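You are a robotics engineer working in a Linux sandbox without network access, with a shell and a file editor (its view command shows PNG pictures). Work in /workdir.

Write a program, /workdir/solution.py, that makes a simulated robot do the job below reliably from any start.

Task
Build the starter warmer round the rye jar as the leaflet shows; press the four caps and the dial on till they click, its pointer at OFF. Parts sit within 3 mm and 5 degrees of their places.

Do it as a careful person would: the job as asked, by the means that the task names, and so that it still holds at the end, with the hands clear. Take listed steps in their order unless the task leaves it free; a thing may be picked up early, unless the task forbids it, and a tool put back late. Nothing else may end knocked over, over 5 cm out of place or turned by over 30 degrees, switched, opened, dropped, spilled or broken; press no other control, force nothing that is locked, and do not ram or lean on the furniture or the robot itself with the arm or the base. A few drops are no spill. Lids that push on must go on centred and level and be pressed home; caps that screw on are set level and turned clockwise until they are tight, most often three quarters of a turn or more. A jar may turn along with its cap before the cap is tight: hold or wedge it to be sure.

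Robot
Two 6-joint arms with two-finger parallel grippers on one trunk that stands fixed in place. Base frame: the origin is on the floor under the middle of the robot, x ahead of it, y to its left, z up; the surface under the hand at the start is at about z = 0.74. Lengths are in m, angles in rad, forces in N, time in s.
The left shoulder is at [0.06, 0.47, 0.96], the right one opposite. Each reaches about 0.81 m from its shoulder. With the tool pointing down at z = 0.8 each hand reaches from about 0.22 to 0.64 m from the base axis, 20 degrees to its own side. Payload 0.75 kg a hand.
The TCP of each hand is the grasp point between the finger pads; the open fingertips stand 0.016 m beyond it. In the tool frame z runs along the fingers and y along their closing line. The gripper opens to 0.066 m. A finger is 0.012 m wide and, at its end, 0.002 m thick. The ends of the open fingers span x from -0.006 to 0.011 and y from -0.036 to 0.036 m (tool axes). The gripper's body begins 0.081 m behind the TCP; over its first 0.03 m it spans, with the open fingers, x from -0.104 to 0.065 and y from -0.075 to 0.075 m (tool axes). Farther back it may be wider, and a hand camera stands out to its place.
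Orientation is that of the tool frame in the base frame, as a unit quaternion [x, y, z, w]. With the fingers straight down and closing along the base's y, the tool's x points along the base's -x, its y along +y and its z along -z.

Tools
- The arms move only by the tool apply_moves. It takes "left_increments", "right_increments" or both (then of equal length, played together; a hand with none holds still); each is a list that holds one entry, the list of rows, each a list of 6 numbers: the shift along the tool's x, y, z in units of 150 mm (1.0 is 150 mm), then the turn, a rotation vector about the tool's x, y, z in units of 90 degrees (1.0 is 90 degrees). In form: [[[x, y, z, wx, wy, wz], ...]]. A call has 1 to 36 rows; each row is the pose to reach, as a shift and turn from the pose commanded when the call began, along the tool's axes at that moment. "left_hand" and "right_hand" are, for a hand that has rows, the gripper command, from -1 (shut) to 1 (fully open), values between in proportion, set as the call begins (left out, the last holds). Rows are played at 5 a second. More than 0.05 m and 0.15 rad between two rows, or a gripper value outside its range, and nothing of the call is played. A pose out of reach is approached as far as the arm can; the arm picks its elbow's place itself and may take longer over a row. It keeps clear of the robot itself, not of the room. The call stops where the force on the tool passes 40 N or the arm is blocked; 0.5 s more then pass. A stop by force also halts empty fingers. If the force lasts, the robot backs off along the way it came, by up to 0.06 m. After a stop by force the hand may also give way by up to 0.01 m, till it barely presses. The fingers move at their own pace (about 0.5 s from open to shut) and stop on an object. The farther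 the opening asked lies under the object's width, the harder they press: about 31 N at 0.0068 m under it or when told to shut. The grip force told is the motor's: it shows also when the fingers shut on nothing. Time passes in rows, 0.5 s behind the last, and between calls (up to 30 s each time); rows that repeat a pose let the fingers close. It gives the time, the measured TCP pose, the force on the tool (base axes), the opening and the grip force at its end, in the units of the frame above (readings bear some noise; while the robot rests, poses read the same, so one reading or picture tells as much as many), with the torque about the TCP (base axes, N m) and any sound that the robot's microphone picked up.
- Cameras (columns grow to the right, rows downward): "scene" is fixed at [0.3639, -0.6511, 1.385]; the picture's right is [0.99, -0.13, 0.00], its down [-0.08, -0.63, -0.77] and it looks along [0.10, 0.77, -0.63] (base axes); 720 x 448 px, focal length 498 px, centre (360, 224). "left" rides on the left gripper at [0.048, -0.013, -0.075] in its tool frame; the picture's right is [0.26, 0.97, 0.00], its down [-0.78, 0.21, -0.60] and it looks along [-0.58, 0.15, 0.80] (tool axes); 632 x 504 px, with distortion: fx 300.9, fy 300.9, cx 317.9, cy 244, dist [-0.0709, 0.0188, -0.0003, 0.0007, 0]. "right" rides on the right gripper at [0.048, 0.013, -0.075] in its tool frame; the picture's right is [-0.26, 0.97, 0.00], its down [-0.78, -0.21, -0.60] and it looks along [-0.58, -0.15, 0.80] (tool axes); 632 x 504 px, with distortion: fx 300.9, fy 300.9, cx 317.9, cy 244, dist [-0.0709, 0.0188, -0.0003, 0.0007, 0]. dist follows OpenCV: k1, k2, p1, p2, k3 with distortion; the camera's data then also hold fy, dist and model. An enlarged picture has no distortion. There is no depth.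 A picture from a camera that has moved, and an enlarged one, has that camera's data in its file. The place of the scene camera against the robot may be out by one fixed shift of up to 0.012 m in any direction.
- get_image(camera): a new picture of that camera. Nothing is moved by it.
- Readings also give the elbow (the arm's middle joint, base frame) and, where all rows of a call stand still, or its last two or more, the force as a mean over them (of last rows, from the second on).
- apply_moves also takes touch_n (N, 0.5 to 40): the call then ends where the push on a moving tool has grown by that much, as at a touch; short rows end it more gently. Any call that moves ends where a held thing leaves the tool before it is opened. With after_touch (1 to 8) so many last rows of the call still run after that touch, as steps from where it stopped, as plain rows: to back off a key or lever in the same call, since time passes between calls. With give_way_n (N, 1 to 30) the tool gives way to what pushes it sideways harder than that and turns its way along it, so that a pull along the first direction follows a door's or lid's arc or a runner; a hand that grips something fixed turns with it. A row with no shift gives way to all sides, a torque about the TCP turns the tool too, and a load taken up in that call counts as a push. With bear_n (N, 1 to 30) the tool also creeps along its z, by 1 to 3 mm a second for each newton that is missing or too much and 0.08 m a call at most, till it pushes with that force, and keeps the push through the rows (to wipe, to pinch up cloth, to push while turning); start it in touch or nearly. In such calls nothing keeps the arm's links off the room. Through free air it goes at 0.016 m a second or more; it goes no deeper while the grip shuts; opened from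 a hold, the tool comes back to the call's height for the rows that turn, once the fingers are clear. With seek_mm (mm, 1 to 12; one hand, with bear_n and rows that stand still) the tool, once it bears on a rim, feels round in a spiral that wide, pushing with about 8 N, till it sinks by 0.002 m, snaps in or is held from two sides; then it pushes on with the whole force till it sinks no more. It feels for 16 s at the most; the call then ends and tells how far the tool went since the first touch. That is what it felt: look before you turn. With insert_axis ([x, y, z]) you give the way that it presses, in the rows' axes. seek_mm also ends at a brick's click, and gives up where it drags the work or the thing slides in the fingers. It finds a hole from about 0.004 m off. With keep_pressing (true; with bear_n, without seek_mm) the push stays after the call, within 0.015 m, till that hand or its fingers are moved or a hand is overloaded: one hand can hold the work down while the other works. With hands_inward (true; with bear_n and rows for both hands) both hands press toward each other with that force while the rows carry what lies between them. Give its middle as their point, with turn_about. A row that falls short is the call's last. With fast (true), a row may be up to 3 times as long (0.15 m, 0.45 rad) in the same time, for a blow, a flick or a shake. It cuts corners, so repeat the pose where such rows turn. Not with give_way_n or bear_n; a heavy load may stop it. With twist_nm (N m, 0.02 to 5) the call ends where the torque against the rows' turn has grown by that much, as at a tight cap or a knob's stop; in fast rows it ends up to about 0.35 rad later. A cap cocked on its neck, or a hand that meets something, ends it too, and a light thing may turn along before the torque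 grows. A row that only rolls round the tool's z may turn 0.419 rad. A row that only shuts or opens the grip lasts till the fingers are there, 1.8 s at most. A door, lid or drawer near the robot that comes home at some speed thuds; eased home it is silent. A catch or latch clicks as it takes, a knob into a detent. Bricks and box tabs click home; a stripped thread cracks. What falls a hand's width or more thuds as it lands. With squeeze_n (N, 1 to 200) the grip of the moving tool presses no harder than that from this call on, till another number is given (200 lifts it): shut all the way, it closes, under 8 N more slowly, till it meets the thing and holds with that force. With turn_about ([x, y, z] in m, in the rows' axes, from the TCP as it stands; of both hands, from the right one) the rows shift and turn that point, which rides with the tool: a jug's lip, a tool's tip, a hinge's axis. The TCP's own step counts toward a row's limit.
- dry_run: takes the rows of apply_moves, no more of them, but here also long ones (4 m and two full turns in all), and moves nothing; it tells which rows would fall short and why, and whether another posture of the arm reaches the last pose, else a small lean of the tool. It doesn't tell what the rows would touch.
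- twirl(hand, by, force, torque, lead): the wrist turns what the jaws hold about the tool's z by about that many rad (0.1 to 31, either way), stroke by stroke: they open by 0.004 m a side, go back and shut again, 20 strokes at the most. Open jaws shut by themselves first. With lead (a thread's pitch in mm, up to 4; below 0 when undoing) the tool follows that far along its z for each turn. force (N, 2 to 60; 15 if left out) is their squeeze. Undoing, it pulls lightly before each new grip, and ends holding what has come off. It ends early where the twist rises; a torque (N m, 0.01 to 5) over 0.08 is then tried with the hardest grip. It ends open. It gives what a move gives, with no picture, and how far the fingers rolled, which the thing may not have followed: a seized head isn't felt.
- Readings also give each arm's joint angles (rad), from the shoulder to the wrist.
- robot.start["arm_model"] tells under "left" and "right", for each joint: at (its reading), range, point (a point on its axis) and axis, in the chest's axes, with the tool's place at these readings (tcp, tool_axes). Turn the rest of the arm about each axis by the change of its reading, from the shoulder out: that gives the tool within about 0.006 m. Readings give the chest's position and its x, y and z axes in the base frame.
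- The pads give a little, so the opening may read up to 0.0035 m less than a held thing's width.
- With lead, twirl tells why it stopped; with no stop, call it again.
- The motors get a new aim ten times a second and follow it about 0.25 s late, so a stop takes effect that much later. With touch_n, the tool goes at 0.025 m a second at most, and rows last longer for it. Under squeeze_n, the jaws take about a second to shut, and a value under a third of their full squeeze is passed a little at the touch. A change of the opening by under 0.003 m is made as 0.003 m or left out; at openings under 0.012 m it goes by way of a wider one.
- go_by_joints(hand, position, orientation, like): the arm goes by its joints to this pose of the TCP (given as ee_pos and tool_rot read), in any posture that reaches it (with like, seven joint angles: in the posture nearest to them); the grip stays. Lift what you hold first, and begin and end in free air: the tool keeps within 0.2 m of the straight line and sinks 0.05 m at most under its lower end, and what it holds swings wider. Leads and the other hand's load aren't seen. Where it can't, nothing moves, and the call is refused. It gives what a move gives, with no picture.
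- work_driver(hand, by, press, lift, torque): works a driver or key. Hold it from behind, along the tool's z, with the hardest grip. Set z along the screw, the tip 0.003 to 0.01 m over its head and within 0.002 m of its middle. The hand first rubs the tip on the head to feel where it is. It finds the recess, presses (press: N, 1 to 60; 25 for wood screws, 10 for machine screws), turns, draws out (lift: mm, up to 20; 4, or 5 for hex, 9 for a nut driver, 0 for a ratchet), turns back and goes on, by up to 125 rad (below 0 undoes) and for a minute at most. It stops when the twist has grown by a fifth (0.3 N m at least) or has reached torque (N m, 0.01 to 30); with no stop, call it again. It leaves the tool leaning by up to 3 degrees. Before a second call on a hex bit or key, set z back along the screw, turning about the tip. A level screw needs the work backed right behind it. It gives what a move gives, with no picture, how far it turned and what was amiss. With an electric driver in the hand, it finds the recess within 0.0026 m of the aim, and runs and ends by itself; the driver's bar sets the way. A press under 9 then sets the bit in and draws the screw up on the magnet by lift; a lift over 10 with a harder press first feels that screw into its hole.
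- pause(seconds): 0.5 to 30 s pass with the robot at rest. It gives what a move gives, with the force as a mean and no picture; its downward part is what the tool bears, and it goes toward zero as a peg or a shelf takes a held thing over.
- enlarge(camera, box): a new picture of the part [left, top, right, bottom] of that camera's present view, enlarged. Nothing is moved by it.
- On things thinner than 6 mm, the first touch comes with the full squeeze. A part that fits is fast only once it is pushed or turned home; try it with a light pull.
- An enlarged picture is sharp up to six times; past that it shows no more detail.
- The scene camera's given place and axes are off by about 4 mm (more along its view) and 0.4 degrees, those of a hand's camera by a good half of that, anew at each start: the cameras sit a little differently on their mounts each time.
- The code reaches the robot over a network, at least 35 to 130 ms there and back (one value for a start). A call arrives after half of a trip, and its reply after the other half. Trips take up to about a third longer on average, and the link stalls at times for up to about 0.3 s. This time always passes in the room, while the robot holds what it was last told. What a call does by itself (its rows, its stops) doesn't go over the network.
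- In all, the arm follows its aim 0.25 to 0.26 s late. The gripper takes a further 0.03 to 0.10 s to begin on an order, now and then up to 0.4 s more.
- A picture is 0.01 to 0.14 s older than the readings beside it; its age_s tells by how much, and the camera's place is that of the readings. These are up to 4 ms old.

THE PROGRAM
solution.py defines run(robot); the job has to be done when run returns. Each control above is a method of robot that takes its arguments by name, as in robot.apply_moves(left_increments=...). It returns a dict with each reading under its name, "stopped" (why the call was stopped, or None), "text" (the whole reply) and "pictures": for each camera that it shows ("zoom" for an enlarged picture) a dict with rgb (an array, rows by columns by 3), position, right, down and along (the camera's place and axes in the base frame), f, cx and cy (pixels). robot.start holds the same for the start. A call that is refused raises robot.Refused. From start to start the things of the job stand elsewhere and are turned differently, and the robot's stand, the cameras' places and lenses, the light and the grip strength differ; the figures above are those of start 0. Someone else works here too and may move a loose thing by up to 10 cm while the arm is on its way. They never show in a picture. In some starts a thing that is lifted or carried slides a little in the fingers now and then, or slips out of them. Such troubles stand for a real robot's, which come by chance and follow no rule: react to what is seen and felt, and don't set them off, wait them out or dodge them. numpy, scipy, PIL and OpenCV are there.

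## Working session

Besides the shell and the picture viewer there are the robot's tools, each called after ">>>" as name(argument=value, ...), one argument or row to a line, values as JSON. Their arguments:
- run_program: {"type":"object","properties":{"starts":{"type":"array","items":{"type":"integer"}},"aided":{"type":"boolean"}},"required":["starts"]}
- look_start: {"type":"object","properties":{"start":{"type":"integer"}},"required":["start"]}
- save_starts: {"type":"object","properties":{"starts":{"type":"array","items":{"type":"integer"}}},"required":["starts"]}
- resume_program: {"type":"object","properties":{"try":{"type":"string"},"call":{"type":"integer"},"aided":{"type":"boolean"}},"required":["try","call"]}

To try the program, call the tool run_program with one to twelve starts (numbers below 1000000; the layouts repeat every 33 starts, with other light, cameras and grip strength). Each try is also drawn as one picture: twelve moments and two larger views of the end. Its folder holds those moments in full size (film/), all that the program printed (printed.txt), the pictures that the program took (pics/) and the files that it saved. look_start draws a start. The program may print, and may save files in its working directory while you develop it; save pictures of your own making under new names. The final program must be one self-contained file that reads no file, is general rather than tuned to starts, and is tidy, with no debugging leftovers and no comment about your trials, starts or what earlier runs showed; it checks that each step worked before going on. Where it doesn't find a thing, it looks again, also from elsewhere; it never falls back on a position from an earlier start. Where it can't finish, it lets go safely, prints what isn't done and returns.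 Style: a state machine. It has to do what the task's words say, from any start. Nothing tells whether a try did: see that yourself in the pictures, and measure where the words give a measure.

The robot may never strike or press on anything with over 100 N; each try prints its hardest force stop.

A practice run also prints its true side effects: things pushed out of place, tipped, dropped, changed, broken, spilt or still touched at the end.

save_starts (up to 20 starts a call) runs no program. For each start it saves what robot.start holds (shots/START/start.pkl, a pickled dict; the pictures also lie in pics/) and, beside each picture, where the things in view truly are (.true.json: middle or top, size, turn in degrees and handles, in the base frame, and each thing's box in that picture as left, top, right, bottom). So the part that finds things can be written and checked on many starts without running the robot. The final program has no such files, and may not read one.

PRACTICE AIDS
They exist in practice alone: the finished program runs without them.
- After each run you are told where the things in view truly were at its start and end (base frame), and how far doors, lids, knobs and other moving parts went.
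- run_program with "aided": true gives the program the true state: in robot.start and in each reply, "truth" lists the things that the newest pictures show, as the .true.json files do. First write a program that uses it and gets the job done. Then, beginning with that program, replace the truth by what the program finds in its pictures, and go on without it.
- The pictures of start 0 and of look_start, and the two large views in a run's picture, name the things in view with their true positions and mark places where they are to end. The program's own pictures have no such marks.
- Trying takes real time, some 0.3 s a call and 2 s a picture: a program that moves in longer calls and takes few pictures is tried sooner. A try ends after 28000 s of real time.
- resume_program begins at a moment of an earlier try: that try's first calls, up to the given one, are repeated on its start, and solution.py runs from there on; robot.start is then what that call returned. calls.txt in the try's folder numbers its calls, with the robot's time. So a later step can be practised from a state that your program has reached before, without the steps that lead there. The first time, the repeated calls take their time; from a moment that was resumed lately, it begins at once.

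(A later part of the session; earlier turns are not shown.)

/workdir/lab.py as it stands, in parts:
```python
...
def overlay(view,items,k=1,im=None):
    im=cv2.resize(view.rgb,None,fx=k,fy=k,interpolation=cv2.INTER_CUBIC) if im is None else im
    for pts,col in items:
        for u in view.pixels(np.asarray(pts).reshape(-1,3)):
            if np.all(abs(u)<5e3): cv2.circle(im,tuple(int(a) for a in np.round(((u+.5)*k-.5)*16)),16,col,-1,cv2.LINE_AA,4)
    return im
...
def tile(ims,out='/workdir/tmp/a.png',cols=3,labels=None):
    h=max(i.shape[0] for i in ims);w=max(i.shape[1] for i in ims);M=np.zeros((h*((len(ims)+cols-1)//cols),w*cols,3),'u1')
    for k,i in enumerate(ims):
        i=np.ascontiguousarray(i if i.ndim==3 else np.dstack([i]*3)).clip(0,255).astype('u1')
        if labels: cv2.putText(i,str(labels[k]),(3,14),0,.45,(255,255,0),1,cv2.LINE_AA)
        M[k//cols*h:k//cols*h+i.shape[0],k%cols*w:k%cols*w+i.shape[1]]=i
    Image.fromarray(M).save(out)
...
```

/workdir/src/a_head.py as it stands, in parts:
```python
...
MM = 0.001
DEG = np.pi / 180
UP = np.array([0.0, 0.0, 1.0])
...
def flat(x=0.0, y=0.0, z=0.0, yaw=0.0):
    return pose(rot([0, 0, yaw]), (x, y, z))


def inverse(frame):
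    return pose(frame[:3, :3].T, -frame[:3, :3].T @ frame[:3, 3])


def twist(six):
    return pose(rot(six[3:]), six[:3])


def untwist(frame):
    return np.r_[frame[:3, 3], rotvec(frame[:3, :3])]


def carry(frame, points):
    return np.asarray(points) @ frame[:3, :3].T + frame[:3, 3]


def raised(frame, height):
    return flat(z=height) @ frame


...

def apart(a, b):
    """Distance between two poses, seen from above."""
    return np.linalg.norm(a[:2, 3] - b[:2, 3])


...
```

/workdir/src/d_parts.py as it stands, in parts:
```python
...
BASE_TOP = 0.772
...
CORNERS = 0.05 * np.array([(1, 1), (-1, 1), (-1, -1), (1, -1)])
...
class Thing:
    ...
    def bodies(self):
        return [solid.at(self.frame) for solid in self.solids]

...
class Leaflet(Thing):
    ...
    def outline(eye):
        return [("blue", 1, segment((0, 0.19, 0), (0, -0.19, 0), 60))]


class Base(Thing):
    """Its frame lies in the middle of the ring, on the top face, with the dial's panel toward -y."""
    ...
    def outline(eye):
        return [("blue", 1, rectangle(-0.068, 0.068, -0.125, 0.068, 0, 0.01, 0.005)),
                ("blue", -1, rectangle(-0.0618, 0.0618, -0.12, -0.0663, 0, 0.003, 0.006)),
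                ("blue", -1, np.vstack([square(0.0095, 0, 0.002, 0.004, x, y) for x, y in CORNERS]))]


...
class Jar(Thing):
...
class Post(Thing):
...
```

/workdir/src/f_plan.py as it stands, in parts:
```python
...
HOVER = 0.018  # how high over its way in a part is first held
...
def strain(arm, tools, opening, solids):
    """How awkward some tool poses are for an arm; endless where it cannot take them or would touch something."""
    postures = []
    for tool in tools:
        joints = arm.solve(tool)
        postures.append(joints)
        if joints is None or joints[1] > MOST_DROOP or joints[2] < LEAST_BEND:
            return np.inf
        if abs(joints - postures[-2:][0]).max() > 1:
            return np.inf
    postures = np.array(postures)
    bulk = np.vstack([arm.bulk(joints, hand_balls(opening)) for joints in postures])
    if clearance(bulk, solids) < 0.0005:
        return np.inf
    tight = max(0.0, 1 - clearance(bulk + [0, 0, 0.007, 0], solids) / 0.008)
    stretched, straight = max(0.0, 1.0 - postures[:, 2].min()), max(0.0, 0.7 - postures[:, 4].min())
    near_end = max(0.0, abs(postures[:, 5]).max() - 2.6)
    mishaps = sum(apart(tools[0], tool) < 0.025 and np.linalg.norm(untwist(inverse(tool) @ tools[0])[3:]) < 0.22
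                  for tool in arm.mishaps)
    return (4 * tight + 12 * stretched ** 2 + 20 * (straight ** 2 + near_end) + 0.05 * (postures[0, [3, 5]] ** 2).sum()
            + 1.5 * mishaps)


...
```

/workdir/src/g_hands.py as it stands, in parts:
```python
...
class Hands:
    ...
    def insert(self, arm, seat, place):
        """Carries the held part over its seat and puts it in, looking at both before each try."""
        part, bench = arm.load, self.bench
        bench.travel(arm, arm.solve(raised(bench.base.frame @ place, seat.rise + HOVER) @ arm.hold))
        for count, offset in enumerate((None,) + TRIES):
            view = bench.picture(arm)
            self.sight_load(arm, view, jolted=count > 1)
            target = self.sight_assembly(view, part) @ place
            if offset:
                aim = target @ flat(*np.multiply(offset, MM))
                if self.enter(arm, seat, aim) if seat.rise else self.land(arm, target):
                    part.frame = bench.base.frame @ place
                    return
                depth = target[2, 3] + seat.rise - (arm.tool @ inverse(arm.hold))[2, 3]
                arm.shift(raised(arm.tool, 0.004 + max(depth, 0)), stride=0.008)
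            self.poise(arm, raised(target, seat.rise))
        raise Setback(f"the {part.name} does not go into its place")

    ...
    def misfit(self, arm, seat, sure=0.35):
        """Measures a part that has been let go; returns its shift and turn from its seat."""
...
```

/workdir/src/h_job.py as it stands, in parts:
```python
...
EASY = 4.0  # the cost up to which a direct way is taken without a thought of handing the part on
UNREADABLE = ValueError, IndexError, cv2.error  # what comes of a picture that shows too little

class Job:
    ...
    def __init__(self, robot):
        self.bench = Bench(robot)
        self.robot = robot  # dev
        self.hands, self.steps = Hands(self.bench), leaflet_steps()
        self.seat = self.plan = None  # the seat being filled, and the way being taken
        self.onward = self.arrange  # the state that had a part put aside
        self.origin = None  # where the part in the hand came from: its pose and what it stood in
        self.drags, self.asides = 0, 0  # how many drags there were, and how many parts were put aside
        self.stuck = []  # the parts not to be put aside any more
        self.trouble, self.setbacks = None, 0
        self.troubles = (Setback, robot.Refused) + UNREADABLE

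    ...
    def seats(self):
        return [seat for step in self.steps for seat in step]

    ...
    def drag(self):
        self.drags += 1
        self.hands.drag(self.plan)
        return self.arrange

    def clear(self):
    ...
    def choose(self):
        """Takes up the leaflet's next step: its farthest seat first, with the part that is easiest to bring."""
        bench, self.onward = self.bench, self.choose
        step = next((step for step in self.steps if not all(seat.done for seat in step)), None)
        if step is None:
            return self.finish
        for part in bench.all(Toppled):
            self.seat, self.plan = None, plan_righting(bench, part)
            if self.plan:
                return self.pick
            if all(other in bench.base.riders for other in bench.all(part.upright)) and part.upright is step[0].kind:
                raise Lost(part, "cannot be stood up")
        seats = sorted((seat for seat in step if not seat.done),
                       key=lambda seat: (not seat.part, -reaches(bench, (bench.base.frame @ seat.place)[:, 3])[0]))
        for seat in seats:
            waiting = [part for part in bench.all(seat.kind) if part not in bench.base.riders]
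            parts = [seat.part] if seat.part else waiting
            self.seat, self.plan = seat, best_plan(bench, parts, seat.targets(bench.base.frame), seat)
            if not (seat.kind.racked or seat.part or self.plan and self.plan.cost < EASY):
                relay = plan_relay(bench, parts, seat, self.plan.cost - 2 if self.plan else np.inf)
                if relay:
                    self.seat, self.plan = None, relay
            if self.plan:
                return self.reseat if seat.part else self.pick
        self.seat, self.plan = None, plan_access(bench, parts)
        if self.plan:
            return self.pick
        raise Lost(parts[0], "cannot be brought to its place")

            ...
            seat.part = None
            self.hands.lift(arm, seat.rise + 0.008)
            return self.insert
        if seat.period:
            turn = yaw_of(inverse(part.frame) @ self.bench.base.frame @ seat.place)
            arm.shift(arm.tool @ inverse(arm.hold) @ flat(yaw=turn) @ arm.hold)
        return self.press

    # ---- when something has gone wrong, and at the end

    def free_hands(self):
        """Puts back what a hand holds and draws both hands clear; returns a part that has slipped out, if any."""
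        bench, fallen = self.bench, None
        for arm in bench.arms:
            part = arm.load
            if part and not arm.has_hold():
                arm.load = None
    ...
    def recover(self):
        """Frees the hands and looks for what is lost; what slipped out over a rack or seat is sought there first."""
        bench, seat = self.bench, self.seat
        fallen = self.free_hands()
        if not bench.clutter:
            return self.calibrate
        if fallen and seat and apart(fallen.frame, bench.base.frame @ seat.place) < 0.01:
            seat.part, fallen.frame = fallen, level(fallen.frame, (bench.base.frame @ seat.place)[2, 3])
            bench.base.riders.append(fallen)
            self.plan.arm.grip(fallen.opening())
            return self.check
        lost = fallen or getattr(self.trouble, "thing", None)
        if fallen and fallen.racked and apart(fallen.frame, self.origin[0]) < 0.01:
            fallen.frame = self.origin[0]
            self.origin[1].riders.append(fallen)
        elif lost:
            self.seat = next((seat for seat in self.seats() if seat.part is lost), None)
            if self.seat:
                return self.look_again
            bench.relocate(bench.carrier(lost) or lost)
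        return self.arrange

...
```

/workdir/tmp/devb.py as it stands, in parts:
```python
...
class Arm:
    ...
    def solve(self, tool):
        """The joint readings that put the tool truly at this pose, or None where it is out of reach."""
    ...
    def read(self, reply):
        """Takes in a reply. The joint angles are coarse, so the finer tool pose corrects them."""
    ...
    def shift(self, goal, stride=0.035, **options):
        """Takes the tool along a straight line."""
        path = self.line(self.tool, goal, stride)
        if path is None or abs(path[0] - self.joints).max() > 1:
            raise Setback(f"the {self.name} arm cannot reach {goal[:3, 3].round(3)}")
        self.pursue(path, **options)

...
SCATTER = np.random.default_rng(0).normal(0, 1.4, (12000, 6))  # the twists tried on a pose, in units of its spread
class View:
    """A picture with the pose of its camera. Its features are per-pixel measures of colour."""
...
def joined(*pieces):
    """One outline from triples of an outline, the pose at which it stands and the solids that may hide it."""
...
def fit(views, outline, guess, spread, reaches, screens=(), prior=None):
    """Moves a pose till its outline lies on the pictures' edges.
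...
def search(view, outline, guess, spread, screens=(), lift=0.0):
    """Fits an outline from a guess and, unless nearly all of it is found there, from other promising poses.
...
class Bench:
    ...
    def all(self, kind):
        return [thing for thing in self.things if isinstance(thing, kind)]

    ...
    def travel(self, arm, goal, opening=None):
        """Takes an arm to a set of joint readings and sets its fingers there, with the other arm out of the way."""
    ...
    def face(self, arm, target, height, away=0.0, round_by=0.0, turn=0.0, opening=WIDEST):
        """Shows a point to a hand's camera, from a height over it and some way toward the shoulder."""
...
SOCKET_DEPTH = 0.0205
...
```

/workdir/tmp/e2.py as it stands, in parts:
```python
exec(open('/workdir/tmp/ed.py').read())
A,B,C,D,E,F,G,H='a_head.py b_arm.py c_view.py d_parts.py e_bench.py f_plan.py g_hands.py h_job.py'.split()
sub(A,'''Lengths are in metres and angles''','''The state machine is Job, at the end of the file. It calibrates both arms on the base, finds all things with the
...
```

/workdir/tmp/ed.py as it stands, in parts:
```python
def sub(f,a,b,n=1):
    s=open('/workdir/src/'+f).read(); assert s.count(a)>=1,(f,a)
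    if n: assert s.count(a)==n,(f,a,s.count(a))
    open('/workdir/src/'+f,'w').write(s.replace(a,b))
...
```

View /workdir/tmp/a.png

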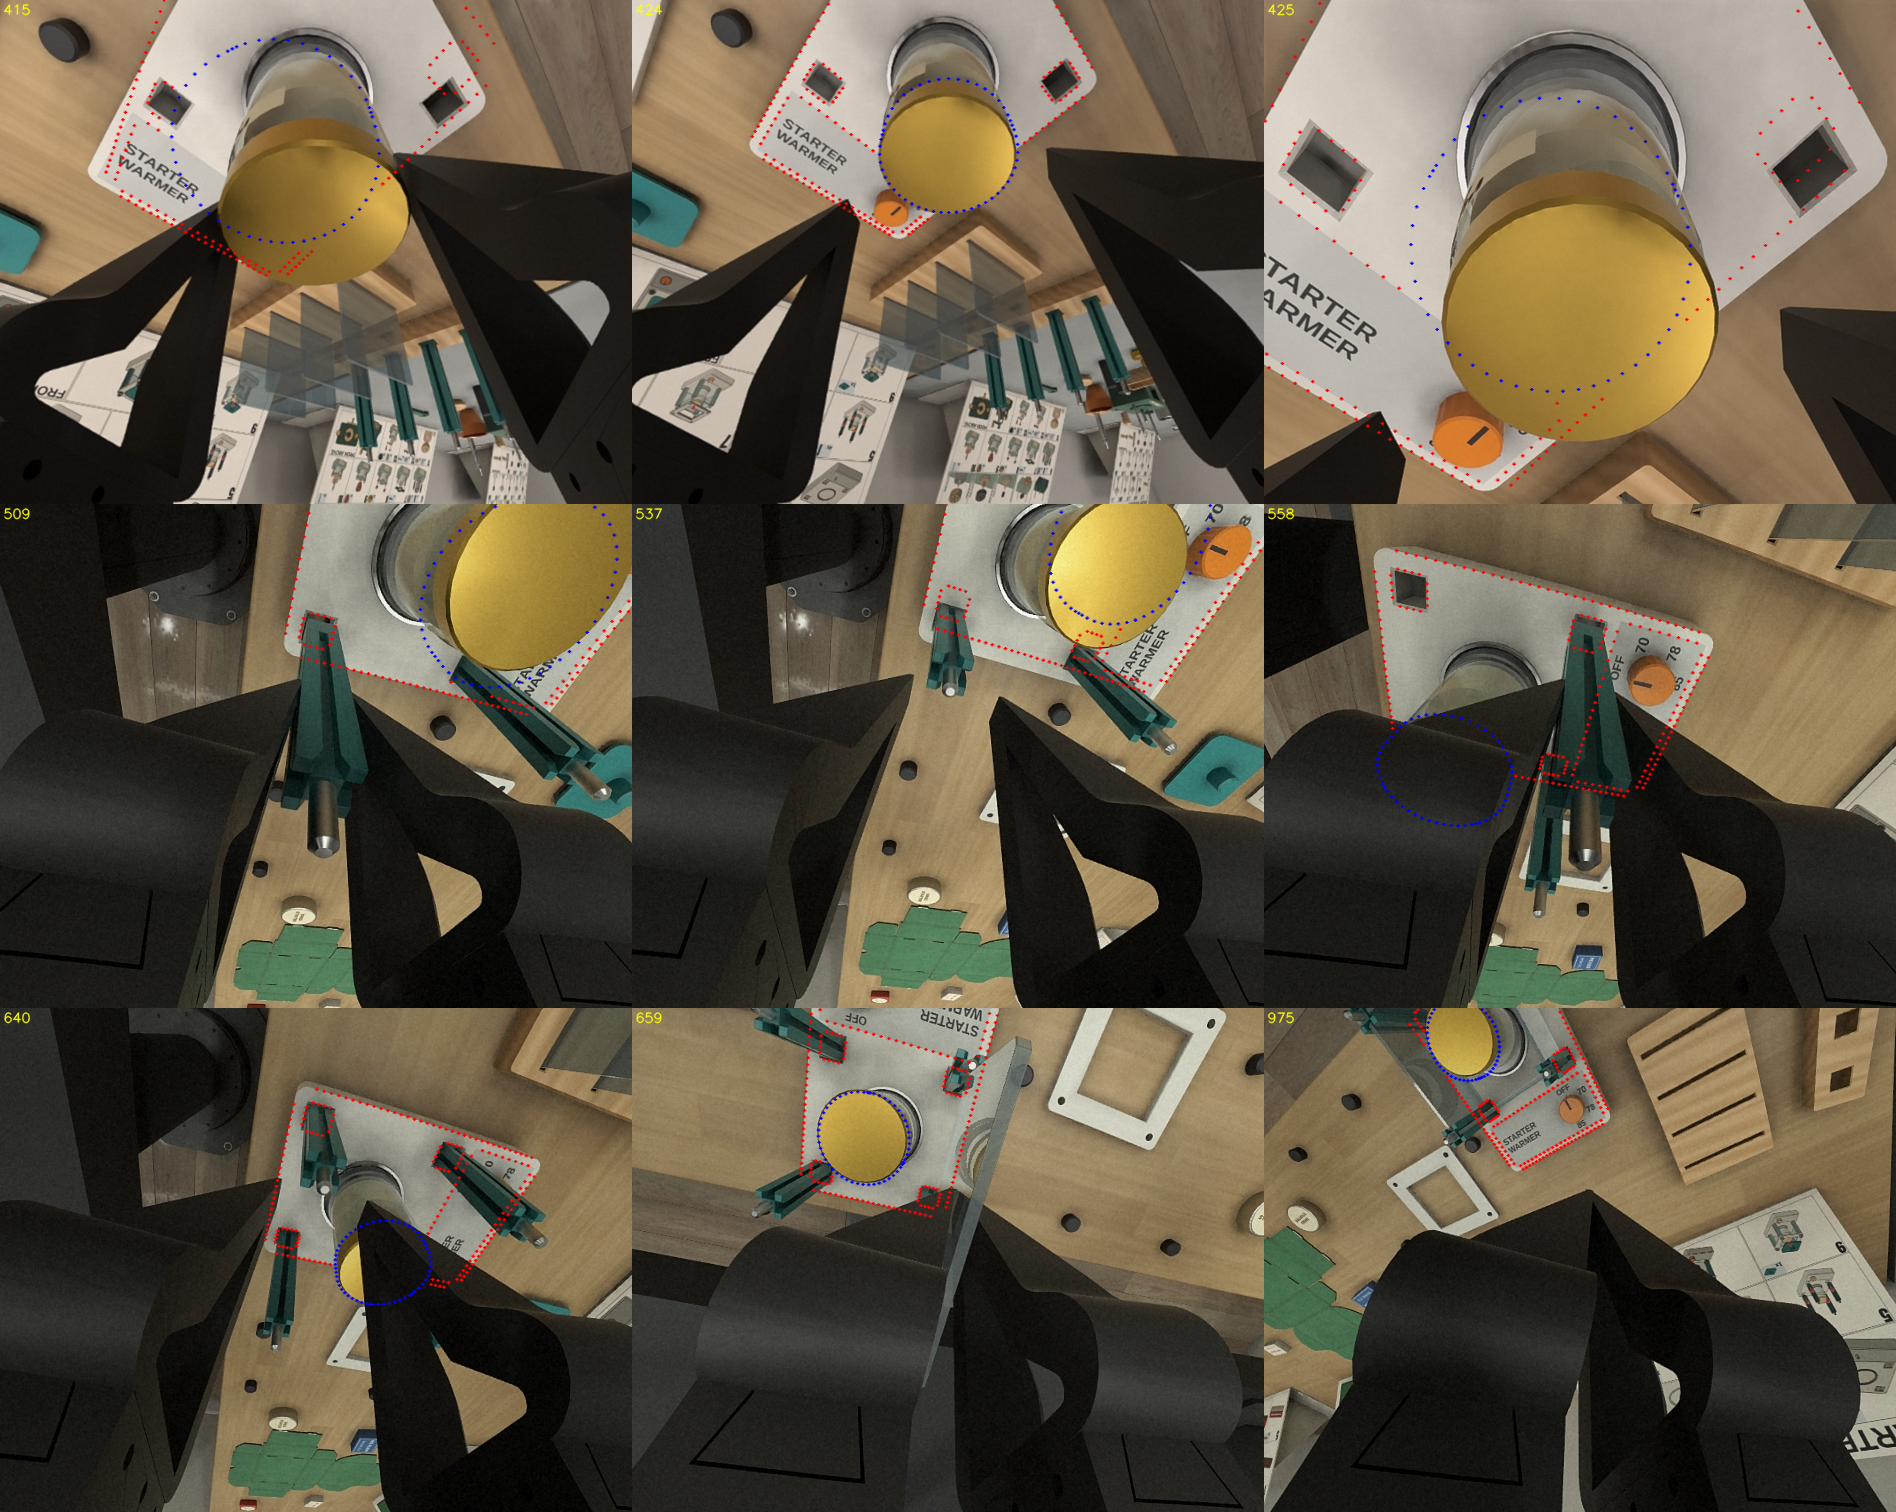

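```bash
cd /workdir; cat > tmp/j2.py <<'E'
exec(open('/workdir/lab.py').read())
from multiprocessing import Pool
run=sys.argv[1]
def V(n):
    f=_g.glob(f'runs/{run}/pics/{int(n):03d}_*.png')[0];p=json.load(open(f[:-4]+'.json'));p['rgb']=np.array(Image.open(f).convert('RGB'));return View(p)
B=flat(.347,.047,BASE_TOP,94*DEG)
jar=Jar(flat(z=.013))
posts=[Post(flat(x,y,-SOCKET_DEPTH)) for x,y in CORNERS]
sc=jar.bodies()+[s for p in posts for s in p.bodies()]
o=joined((Base.outline,np.eye(4),sc),*[(Post.outline,p.frame,jar.bodies()) for p in posts])
def one(n):
    v=V(n)
    fs=[fit([v],o,B@twist(t*[.007,.007,.003,.02,.02,.03]),[.03]*3+[.05]*3,np.array([7,4,2.5,1.5,1])*MM) for t in SCATTER[:40]]
    f=max(fs,key=lambda f:f.count*f.support)
    j=search(v,Jar.outline,f.frame@flat(z=.013),np.array([.004,.004,.0003,.001,.001,.01]))
    print(n,'base',round(f.support,2),f.count,f.frame[:3,3],'jar',(inverse(f.frame)@j.frame)[:3,3]*1e3,round(j.support,2),j.count,'eye',v.eye,flush=True)
    P=[(carry(f.frame,r[:,:3]),(255,0,0)) for _,_,r in o(carry(inverse(f.frame),v.eye))]+[(carry(f.frame@flat(z=.013),r[:,:3]),(0,0,255)) for _,_,r in Jar.outline(carry(inverse(f.frame@flat(z=.013)),v.eye))]
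    return cv2.resize(overlay(v,P),(474,378),interpolation=cv2.INTER_AREA)
ims=Pool(4).map(one,sys.argv[2:])
tile(ims,cols=4,labels=sys.argv[2:])
E
nproc; time python3 tmp/j2.py 049_start151 659 669 704 707 728 740 784 787 805 812 848 851 868 880 916 919; sed -n '/^class Pane(/,/^class /p' src/d_parts.py; sed -n '/^class Post(/,/^class /p' src/d_parts.py;  sed -n '/^class Frame(/,/^class /p' src/d_parts.py
```

```text
2
707 base 0.29 87 [0.34  0.04  0.771] jar [-0.043 -0.579 13.062] 0.43 23 eye [0.364 0.02  0.976]
704 base 0.2 44 [0.34  0.042 0.773] jar [ 2.268  2.663 12.523] 0.59 30 eye [0.373 0.017 0.931]
669 base 0.23 121 [0.339 0.042 0.768] jar [-0.329  0.943 13.017] 0.09 5 eye [0.373 0.017 1.032]
659 base 0.18 99 [0.338 0.04  0.771] jar [ 0.282  3.368 13.02 ] 0.52 28 eye [0.373 0.016 1.05 ]
728 base 0.57 189 [0.344 0.034 0.777] jar [ 0.756 -0.766 12.923] 0.61 33 eye [0.382 0.096 1.034]
740 base 0.4 126 [0.344 0.035 0.778] jar [ 2.506 -2.893 12.929] 0.65 35 eye [0.376 0.102 1.026]
784 base 0.23 58 [0.348 0.048 0.765] jar [ 0.32  -0.224 13.087] 0.05 3 eye [0.374 0.104 0.919]
787 base 0.29 95 [0.348 0.036 0.771] jar [ 0.163 -0.111 13.015] 0.04 2 eye [0.369 0.113 0.974]
805 base 0.48 231 [0.342 0.042 0.775] jar [-1.766 -0.705 13.01 ] 0.26 14 eye [0.275 0.094 1.034]
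848 base 0.17 54 [0.348 0.048 0.766] jar [-0.583 -1.254 13.028] 0.18 10 eye [0.278 0.094 0.922]
812 base 0.49 229 [0.342 0.042 0.775] jar [-1.596 -0.941 13.003] 0.28 15 eye [0.276 0.094 1.027]
851 base 0.29 121 [0.347 0.045 0.765] jar [-0.816 -0.792 12.998] 0.28 15 eye [0.278 0.094 0.97 ]
916 base 0.23 57 [0.35  0.049 0.773] jar [ 0.325  0.527 13.042] 0.12 7 eye [0.308 0.082 0.929]
880 base 0.38 161 [0.35  0.039 0.777] jar [-1.15   2.056 13.007] 0.35 19 eye [0.308 0.084 1.036]
868 base 0.41 172 [0.35  0.038 0.777] jar [-0.967  1.951 13.001] 0.3 16 eye [0.308 0.085 1.048]
919 base 0.2 65 [0.349 0.048 0.774] jar [-1.941  2.411 13.016] 0.52 28 eye [0.312 0.082 0.98 ]
class Pane(Thing):
    """Its face lies along x and z."""
    name, radius, period, floor, height, racked = "pane", 0.0455, np.pi, RACK_FLOOR, 0.096, True
    solids = [slab(0.0455, 0.0015, 0, height)]
    grips = ((0.0, 0.0, (0, np.pi)),)
    width, spare, lowest, tilts, lift = 0.003, 0.011, 0.062, (-25, 15), 0.028
    crown, stance = 0.085, (0.001, 0.0005, 0.001, 0.05, 0.004, 0.02)
    play, stray = (0.0015, 0.0005, 0.004, 0.01, 0.01, 0.01), (0.001, 0.004, 0.003, 0.004, 0.004, 0.05)
    sure, leeway, sturdy = 0.45, 0.0045, False

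    @classmethod
    def outline(cls, eye):
        """The strip of its top edge with the nearer bevel, and the faint rim of its face."""
        end, top, face, bevel = cls.radius, cls.height, 0.0015, 0.0023
        bend = end - bevel
        lines = [((x, -face, z), (x, face, z), 5) for x, z in ((-bend, top), (bend, top), (end, top - bevel))]
        for y in (-face, face):
            lines += [((-bend, y, top), (0.015, y, top), 12), ((0.015, y, top), (bend, y, top), 12),
                      ((bend, y, top), (end, y, top - bevel), 3)]
        y = face if abs(eye[0]) < end else -face
        lines += [((end, y, top - 0.005), (end, y, 0.06), 14), ((end, y, 0.06), (end, y, 0.003), 12),
                  ((bend, face, 0), (-bend, face, 0), 14)]
        mirror = np.r_[np.copysign(1, eye[:2]), 1]
        return [("glass", 0, np.vstack([segment(a * mirror, b * mirror, count) for a, b, count in lines]))]


class Frame(Thing):
class Post(Thing):
    name, colour, radius, period, floor = "post", "teal", 0.009, QUARTER, RACK_FLOOR
    shoulder, height, racked = 0.118, 0.134, True
    levels = (0.03, 0.05, 0.07, 0.09, 0.11)
    solids = [slab(0.008, 0.008, 0, shoulder), drum(0.003, shoulder, height)]
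    grips = ((0.0, 0.0, np.arange(4) * QUARTER),)
    least, width, spare, lowest, tilts, lift = 0.4, 0.016, 0.012, 0.075, (-25, 10), 0.028
    sure, flush, leeway = 0.45, True, 0.0045
    crown, stance = 0.117, (0.0003, 0.0003, 0.001, 0.03, 0.03, 0.07)
    shape = Shape(solids[0].corners)

    @classmethod
    def yaws(cls):
        return np.zeros(1)

    @classmethod
    def outline(cls, eye):
        """The outer edges of the prongs' tops, and the rim of those faces that show their colour."""
        sides, tops = cls.shape.silhouette(eye, 0.003, graze=0.02), square(0.0079, cls.shoulder, 0.0007, 0.0007)
        tops = tops[(abs(tops[:, :2]).min(1) > 0.0044) & ~cls.solids[1].hides(eye, tops[:, :3], 0.0005)]
        return [("teal", 1, np.vstack([tops, sides[sides[:, 2] < cls.shoulder - MM]]))]


class Pane(Thing):
class Frame(Thing):
    name, colour, radius, height, period = "top frame", "white", 0.087, 0.008, QUARTER
    levels = (height,)
    solids = [block(0.038, 0.061, -0.061, 0.061, 0, 0.008).at(flat(yaw=k * QUARTER)) for k in range(4)]
    grips = [(0.0495 * np.cos(a), 0.0495 * np.sin(a), (a + QUARTER, a - QUARTER)) for a in np.arange(4) * QUARTER]
    width, lowest, tilts = 0.023, 0.0015, (-20, 35)
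    sure, sturdy, stray = 0.5, False, (0.004, 0.004, 0.003, 0.03, 0.03, 0.2)

    @classmethod
    def pattern(cls, x, y):
        out = np.maximum(abs(x), abs(y))
        return 1.0 * (out > 0.038) * (out < 0.061), 1.0 * (out < 0.07)

    @classmethod
    def outline(cls, eye):
        return [("blue", 1, square(0.0606, cls.height, 0.008, 0.004)),
                ("blue", -1, np.vstack([square(0.0384, cls.height, 0.003, 0.004)]
                                       + [arc(0.0038, cls.height, 10, x, y) for x, y in CORNERS]))]


class Cap(Thing):
real	0m26.096s
user	0m48.322s
sys	0m0.570s
```

View /workdir/tmp/a.png

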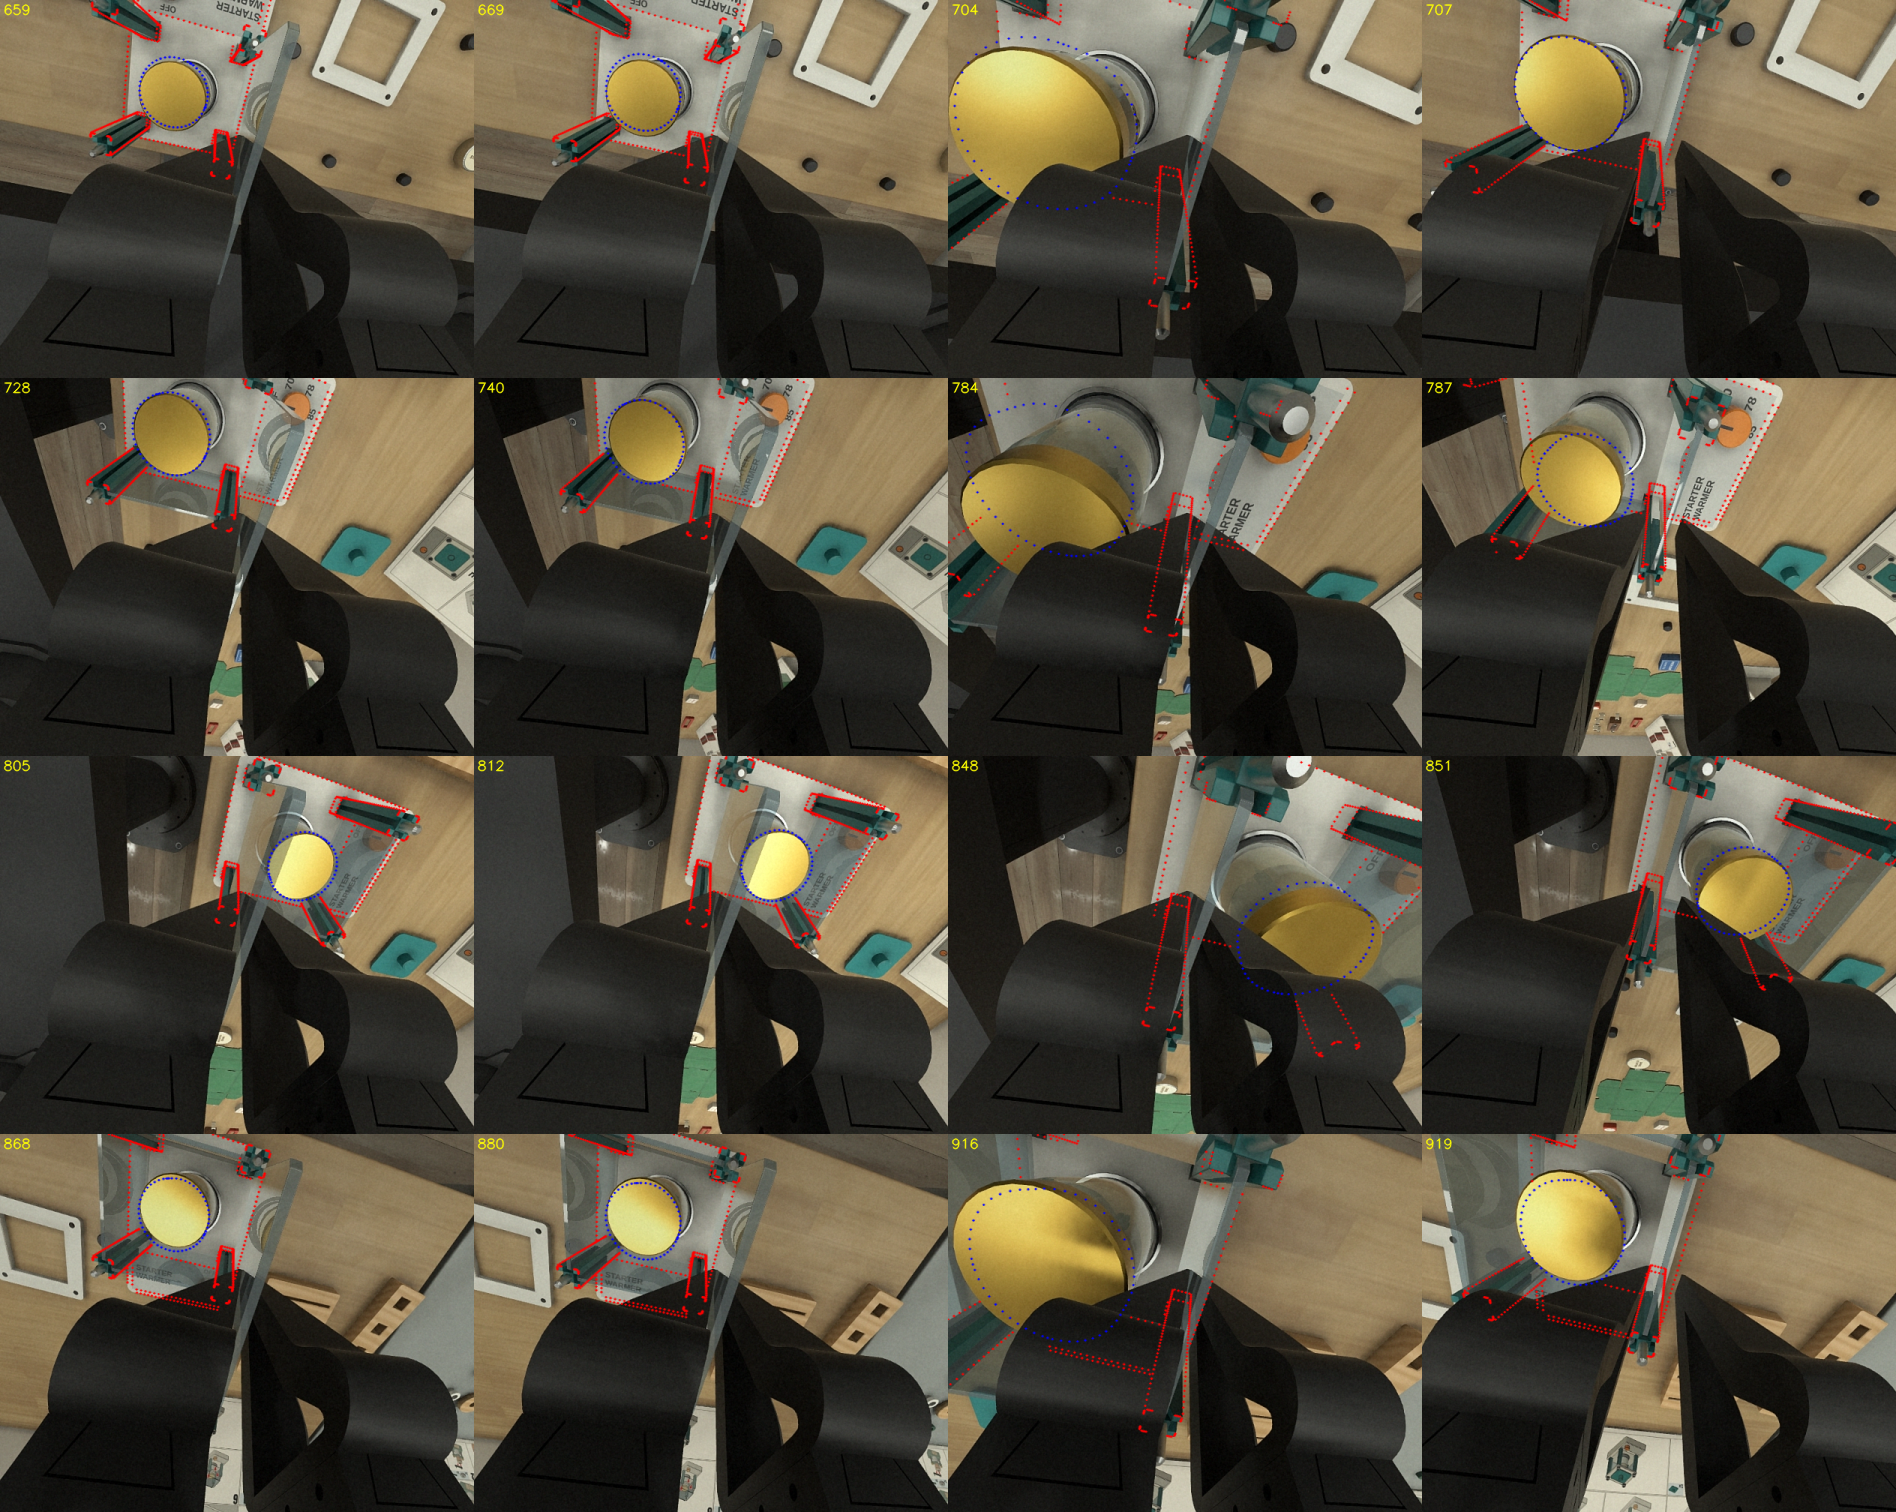

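```bash
cd /workdir; cat exp/t_arr.py; cat exp/r_job.py exp/r_part.py; cat dev.py; ls runs/042_start30/ | head -30; time python3 exp/t_arr.py 042_start30/ck_65
```

```text
"""offline planner: python3 exp/t_arr.py [starts or run/ck]"""
exec(open('/workdir/exp/t_lay.py').read().split("if __name__")[0])
items=list(BS.items()) if isinstance(BS,dict) else list(zip(STARTS,BS))
items=[(str(n),b) for n,b in items if len(sys.argv)<2 or str(n) in sys.argv[1:]]
for n,b in items:
    for t in b.things: t.riders=[];t.home=t.frame
    b.all(PostRack)[0].riders=b.all(Post);b.all(PaneRack)[0].riders=b.all(Pane);b.stands=[b.base.frame]
items+=[(a,load_ck(a)[0].bench) for a in sys.argv[1:] if '/' in a]
class Dry(Job):
    def __init__(s,b):
        Bench_=globals()['Bench'];globals()['Bench']=lambda r:b
        Job.__init__(s,s);globals()['Bench']=Bench_;s.out=[];b.calibrate=lambda n:b.stands.append(b.base.frame);s.pic=None
    class Refused(Exception):pass
    def state(s,*a):pass
    def drag(s):
        d=s.plan;s.drags+=1;t=d.thing
        s.out.append('[%s %s t%.0f %.0fmm %.0fdeg]'%(t.name,d.arm.name[0],np.arcsin(-d.hold[2,0])/DEG,apart(d.path[-1],t.frame)*1e3,wrap(yaw_of(d.path[-1])-yaw_of(t.frame))/DEG));t.move(d.path[-1]);return s.arrange
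    def pick(s):
        p,b=s.plan,s.bench
        if s.seat and s.pic is None:s.pic=plan_view(b,s.old)
        s.out.append(('%s:%s%.0f' if s.seat else '(%s %s%.0f)')%(type(p.part).__name__[:3],p.arm.name[0],p.cost))
        b.lifted(p.part);p.part.frame=p.target
        if s.seat: s.seat.part,s.seat.done=p.part,True;b.base.riders.append(p.part)
        else: s.asides=getattr(s,'asides',0)+1
        return s.choose if b.base.riders else s.arrange
    def recover(s):return None
    def finish(s):return None
ims=[];lab=[]
for n,b in items:
    j=Dry(b);j.old=b.base.bodies();t0=time.time();j.run(j.arrange)
    print(n,' '.join(j.out),np.round(reaches(b,b.base.frame[:,3]),3),[round(apart(r.frame,r.home)*1e3) for r in b.all((PostRack,PaneRack))],'%.0fs'%(time.time()-t0),flush=True)
    ims.append(j.pic if j.pic is not None else plan_view(b,j.old));lab.append(n)
tile(ims,cols=3,labels=lab)
LIMIT=6
def dev_run(robot):
    # the long log goes to a file; only setbacks and the end are printed
    import builtins
    out=open('trace.txt','w');real=builtins.print
    def both(*a,**k):
        real(*a,**k,file=out,flush=True)
        t=' '.join(map(str,a))
        if t.startswith(('Setback','Not done','The warmer','While','Traceback','REFUSED')) or 'Error' in t or 'thud' in t: real('@%d'%(robot.offset+len(robot.log)-1),t[-500:] if 'Error' in t else t[:130])
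    globals()['print']=both
    job,name=robot.restore() or (Job(robot),'calibrate')
    try: job.run(getattr(job,name))
    except EOFError: pass
LIMIT=6
def dev_run(robot):
    job,name=robot.restore();job.troubles=(Setback,robot.Refused)
    real=Logged.state;n=[int(open('/workdir/steps.txt').read())]
    def state(s,job,st):
        n[0]-=st.__name__=='choose'
        if n[0]<0: raise EOFError
        real(s,job,st)
    Logged.state=state
    try: job.run(getattr(job,name))
    except EOFError: pass


# ================================================================ development harness
import sys, pickle as _pk, time as _tm, os as _os, traceback as _tb
class _Lost(Lost):
    def __init__(s,*a): Exception.__init__(s,*a)
class Logged:
    def __init__(s, robot):
        s._r = robot; s.start = robot.start; s.Refused = robot.Refused; s.log = []; s.truth = robot.start.get('truth'); s.offset = 0; s.scene = robot.start.get('pictures', {}).get('scene')
        s.log.append(('start', {}, s._slim(robot.start), 0))
    def _slim(s, r):
        d = {a: b for a, b in r.items() if a != 'pictures'}
        d['pictures'] = {c: {a: b for a, b in p.items() if a != 'rgb'} for c, p in r.get('pictures', {}).items()}
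        return d
    def __getattr__(s, name):
        if name.startswith('_'): raise AttributeError(name)
        def call(**k):
            t = _tm.time()
            try: r = getattr(s._r, name)(**k)
            except s.Refused as e:
                s.log.append((name, k, {'refused': str(e)}, 0)); print('REFUSED', e); raise
            s.log.append((name, k, s._slim(r), _tm.time() - t))
            if r.get('truth'): s.truth = r['truth']
            extra = [l for l in r['text'].split('\n') if not l.startswith(('time_s', 'left_', 'right_', 'chest', 'left joints', 'right joints', 'taken', 'stops so far')) and 'of its own' not in l]
            if extra: print('   [%d %.1fs]' % (s.offset + len(s.log) - 1, r.get('time_s', 0)), ' | '.join(extra)[:400])
            return r
        return call
    def note(s, *a):
        if a[0] == 'glide':
            s.trail = getattr(s, '_trail', []); s._trail = s.trail + ['%.1f,%.1f,%.0f/%.0f' % (*a[1], a[2][2])]; return
        if getattr(s, '_trail', None): print('   glide', ' '.join(s._trail)); s._trail = []
        print('  ', *[np.round(x, 1) if isinstance(x, (np.ndarray, np.floating)) else x for x in a])
    def spy(s, p, half=0.09):
        c = s.scene
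        v = View(c); u = v.pixels(np.array(p)); h = half * v.focal / np.linalg.norm(np.array(p) - v.eye)
        s.enlarge(camera='scene', box=[int(x) for x in np.clip([u[0] - h * 1.6, u[1] - h, u[0] + h * 1.6, u[1] + h], 0, [720, 448, 720, 448])])
    def mark(s, state, label):
        n = s.offset + len(s.log) - 1
        class P(_pk.Pickler):
            def persistent_id(_, o):
                if o is s: return ('robot',)
                if isinstance(o, type) and o.__name__ == 'Tipped': return ('tipped', o.upright.__name__, o.tip)
                if isinstance(o, type) and globals().get(o.__name__) is o and o.__module__ == __name__: return ('class', o.__name__)
        P(open('ck_%d.pkl' % n, 'wb')).dump((state, n, s.scene))
        print('@%d %.0fs %s' % (n, max(l[2].get('time_s', 0) for l in s.log[-4:]), label))
    def state(s, job, state):
        n = state.__name__
        if n in ('arrange', 'choose', 'recover'): s.mark((job, n), n)
        if n == 'drag':
            p = job.plan; print(n, p.thing.name, p.arm.name, 'tilt %.0f' % (np.arcsin(-p.hold[2, 0]) / DEG), p.thing.frame[:2, 3].round(3), '->', p.path[-1][:2, 3].round(3), '%.0f' % (wrap(yaw_of(p.path[-1]) - yaw_of(p.thing.frame)) / DEG))
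        if n in ('pick', 'reseat', 'push'):
            p = job.plan; print(n, p.part.name, p.arm.name, 'tilt %.0f cost %.1f' % (np.arcsin(-p.hold[2, 0]) / DEG, p.cost), p.part.frame[:2, 3].round(3), '->', p.target[:2, 3].round(3), '%.0f' % (wrap(yaw_of(p.target) - yaw_of(p.part.frame)) / DEG))
        if n == 'recover': s.troubles = getattr(s, '_troubles', []); s._troubles = s.troubles + ['@%d %s' % (s.offset + len(s.log) - 1, job.trouble)]
        if n == 'recover' and len(s._troubles) > LIMIT: raise EOFError
    def restore(s):
        if s.start['time_s'] < 1: return None
        class U(_pk.Unpickler):
            def persistent_load(_, p): return s if p[0] == 'robot' else toppled(globals()[p[1]], p[2]) if p[0] == 'tipped' else _Lost if p[1]=='Lost' else globals()[p[1]]
        state, s.offset, s.scene = U(open(open('/workdir/resume.txt').read().strip(), 'rb')).load()
        for a in state[0].bench.arms: a.__dict__.setdefault('mishaps', []); a.__dict__.setdefault('first_hold', a.hold)
        state[0].__dict__.setdefault('onward', state[0].choose)
        return state
    def save(s):
        _pk.dump(s.log, open('log.pkl', 'wb'))
def run(robot):
    robot = Logged(robot)
    np.set_printoptions(precision=4, suppress=True, linewidth=200)
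    try: dev_run(robot)
    except Exception: print('\n'.join(l for l in _tb.format_exc().split('\n') if '~~' not in l and '^^' not in l)[-900:])
    finally:
        robot.save(); sys.stdout.write('#' * 0)

calls.txt
ck_1041.pkl
ck_1107.pkl
ck_1159.pkl
ck_1214.pkl
ck_1264.pkl
ck_128.pkl
ck_1316.pkl
ck_1398.pkl
ck_1446.pkl
ck_1491.pkl
ck_176.pkl
ck_224.pkl
ck_273.pkl
ck_294.pkl
ck_323.pkl
ck_342.pkl
ck_398.pkl
ck_453.pkl
ck_474.pkl
ck_481.pkl
ck_525.pkl
ck_583.pkl
ck_620.pkl
ck_65.pkl
ck_676.pkl
ck_723.pkl
ck_780.pkl
ck_829.pkl
ck_86.pkl
042_start30/ck_65 [post rack l t-0 12mm 3deg] (Fra r0) (Pla r1) (Cap r1) [base l t-5 141mm 83deg] [pane rack l t-0 38mm 7deg] [base l t-0 90mm 8deg] (Dia l3) Dia:r1 Pla:r2 (Jar r4) Jar:l2 Pos:l1 Pos:l0 Pos:l0 Pos:l1 Pan:l1 Pan:l1 Pan:l1 Pan:l1 Fra:r2 Cap:r2 Cap:r1 (Cap r1) Cap:l3 Cap:r5 Lid:r3 [0.508 0.636] [38, 12] 75s
real	1m17.232s
user	1m2.807s
sys	0m0.386s
```

```bash
cd /workdir; grep -n "def apart" -A6 src/a_head.py; cat > tmp/e50.py <<'E'
exec(open('/workdir/tmp/ed.py').read())
sub('f_plan.py','''    mishaps = sum(apart(tools[0], tool) < 0.025 and np.linalg.norm(untwist(inverse(tool) @ tools[0])[3:]) < 0.22
                  for tool in arm.mishaps)
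''','''    mishaps = sum(alike(tools[0], tool, 0.035) for tool in arm.mishaps)
''')
sub('a_head.py','def apart(','''def alike(one, other, distance):
    """Whether two poses lie within a distance, seen from above, and are turned much the same."""
    return apart(one, other) < distance and np.linalg.norm(untwist(inverse(one) @ other)[3:]) < 0.22


def apart(''')
sub('g_hands.py','''        bench.travel(arm, arm.solve(raised(bench.base.frame @ place, seat.rise + HOVER) @ arm.hold))
        for count''','''        hovering = raised(bench.base.frame @ place, seat.rise + HOVER) @ arm.hold
        if alike(arm.tool, hovering, 0.008):
            arm.shift(hovering, stride=0.005)
        else:
            bench.travel(arm, arm.solve(hovering))
        for count''')
sub('h_job.py','''        self.stuck = []  # the parts not to be put aside any more
''','''        self.stuck = []  # the parts not to be put aside while the base stands where it does
        self.reviewed = False  # whether the jar has been looked at within its walls
''')
sub('h_job.py','''        self.hands.drag(self.plan)
''','''        self.hands.drag(self.plan)
        self.stuck = [] if self.plan.thing is self.bench.base else self.stuck
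''')
sub('h_job.py','''            return self.finish
        for part in bench.all(Toppled):
''','''            return self.finish
        if step[0].kind is Frame and not self.reviewed:
            return self.review
        for part in bench.all(Toppled):
''')
sub('h_job.py','''    # ---- when something has gone wrong''','''    def review(self):
        """Measures the jar from both sides before the top frame shuts it in, as a finger may have nudged it."""
        bench, seat, shifts = self.bench, next(seat for seat in self.seats() if seat.kind is Jar), []
        place, self.reviewed, self.plan = bench.base.frame @ seat.place, True, None
        for arm in bench.arms:
            with suppress(Lost):
                if bench.face(arm, carry(place, Jar.height * UP), 0.2, 0.06):
                    shifts.append(self.hands.misfit(arm, seat, Jar.sure)[:2])
        if shifts:
            seat.part.frame = bench.base.frame @ seat.place @ flat(*np.mean(shifts, 0))
            seat.done = np.linalg.norm(np.mean(shifts, 0)) < NUDGED
        return self.choose

    # ---- when something has gone wrong''')
sub('h_job.py','''UNREADABLE =''','''NUDGED = 0.0024  # how far off its middle the jar has to show within its walls to be set down anew
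UNREADABLE =''')
sub('h_job.py','''        lost = fallen or getattr(self.trouble, "thing", None)
''','''        if isinstance(self.plan, Plan) and not seat and not fallen:
            self.baulked.append(self.plan.part)
            self.stuck += [self.plan.part] * (self.baulked.count(self.plan.part) > 1)
        lost = fallen or getattr(self.trouble, "thing", None)
''')
sub('h_job.py','''        self.reviewed = False''','''        self.baulked = []  # the part of each try at putting aside that came to nothing
        self.reviewed = False''')
E
cat tmp/ed.py
```

```text
102:def apart(a, b):
103-    """Distance between two poses, seen from above."""
104-    return np.linalg.norm(a[:2, 3] - b[:2, 3])
105-
106-
107-def pointing_down(place, yaw, tilt=0.0):
108-    """Tool pose whose camera faces along yaw; tilt swings the fingers that way too."""
def sub(f,a,b,n=1):
    s=open('/workdir/src/'+f).read(); assert s.count(a)>=1,(f,a)
    if n: assert s.count(a)==n,(f,a,s.count(a))
    open('/workdir/src/'+f,'w').write(s.replace(a,b))
def cut(f,start,end,new):
    s=open('/workdir/src/'+f).read(); assert s.count(start)==1,(f,start,s.count(start)); i=s.index(start); j=s.index(end,i+1) if end else len(s)
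    open('/workdir/src/'+f,'w').write(s[:i]+new+s[j:])
```

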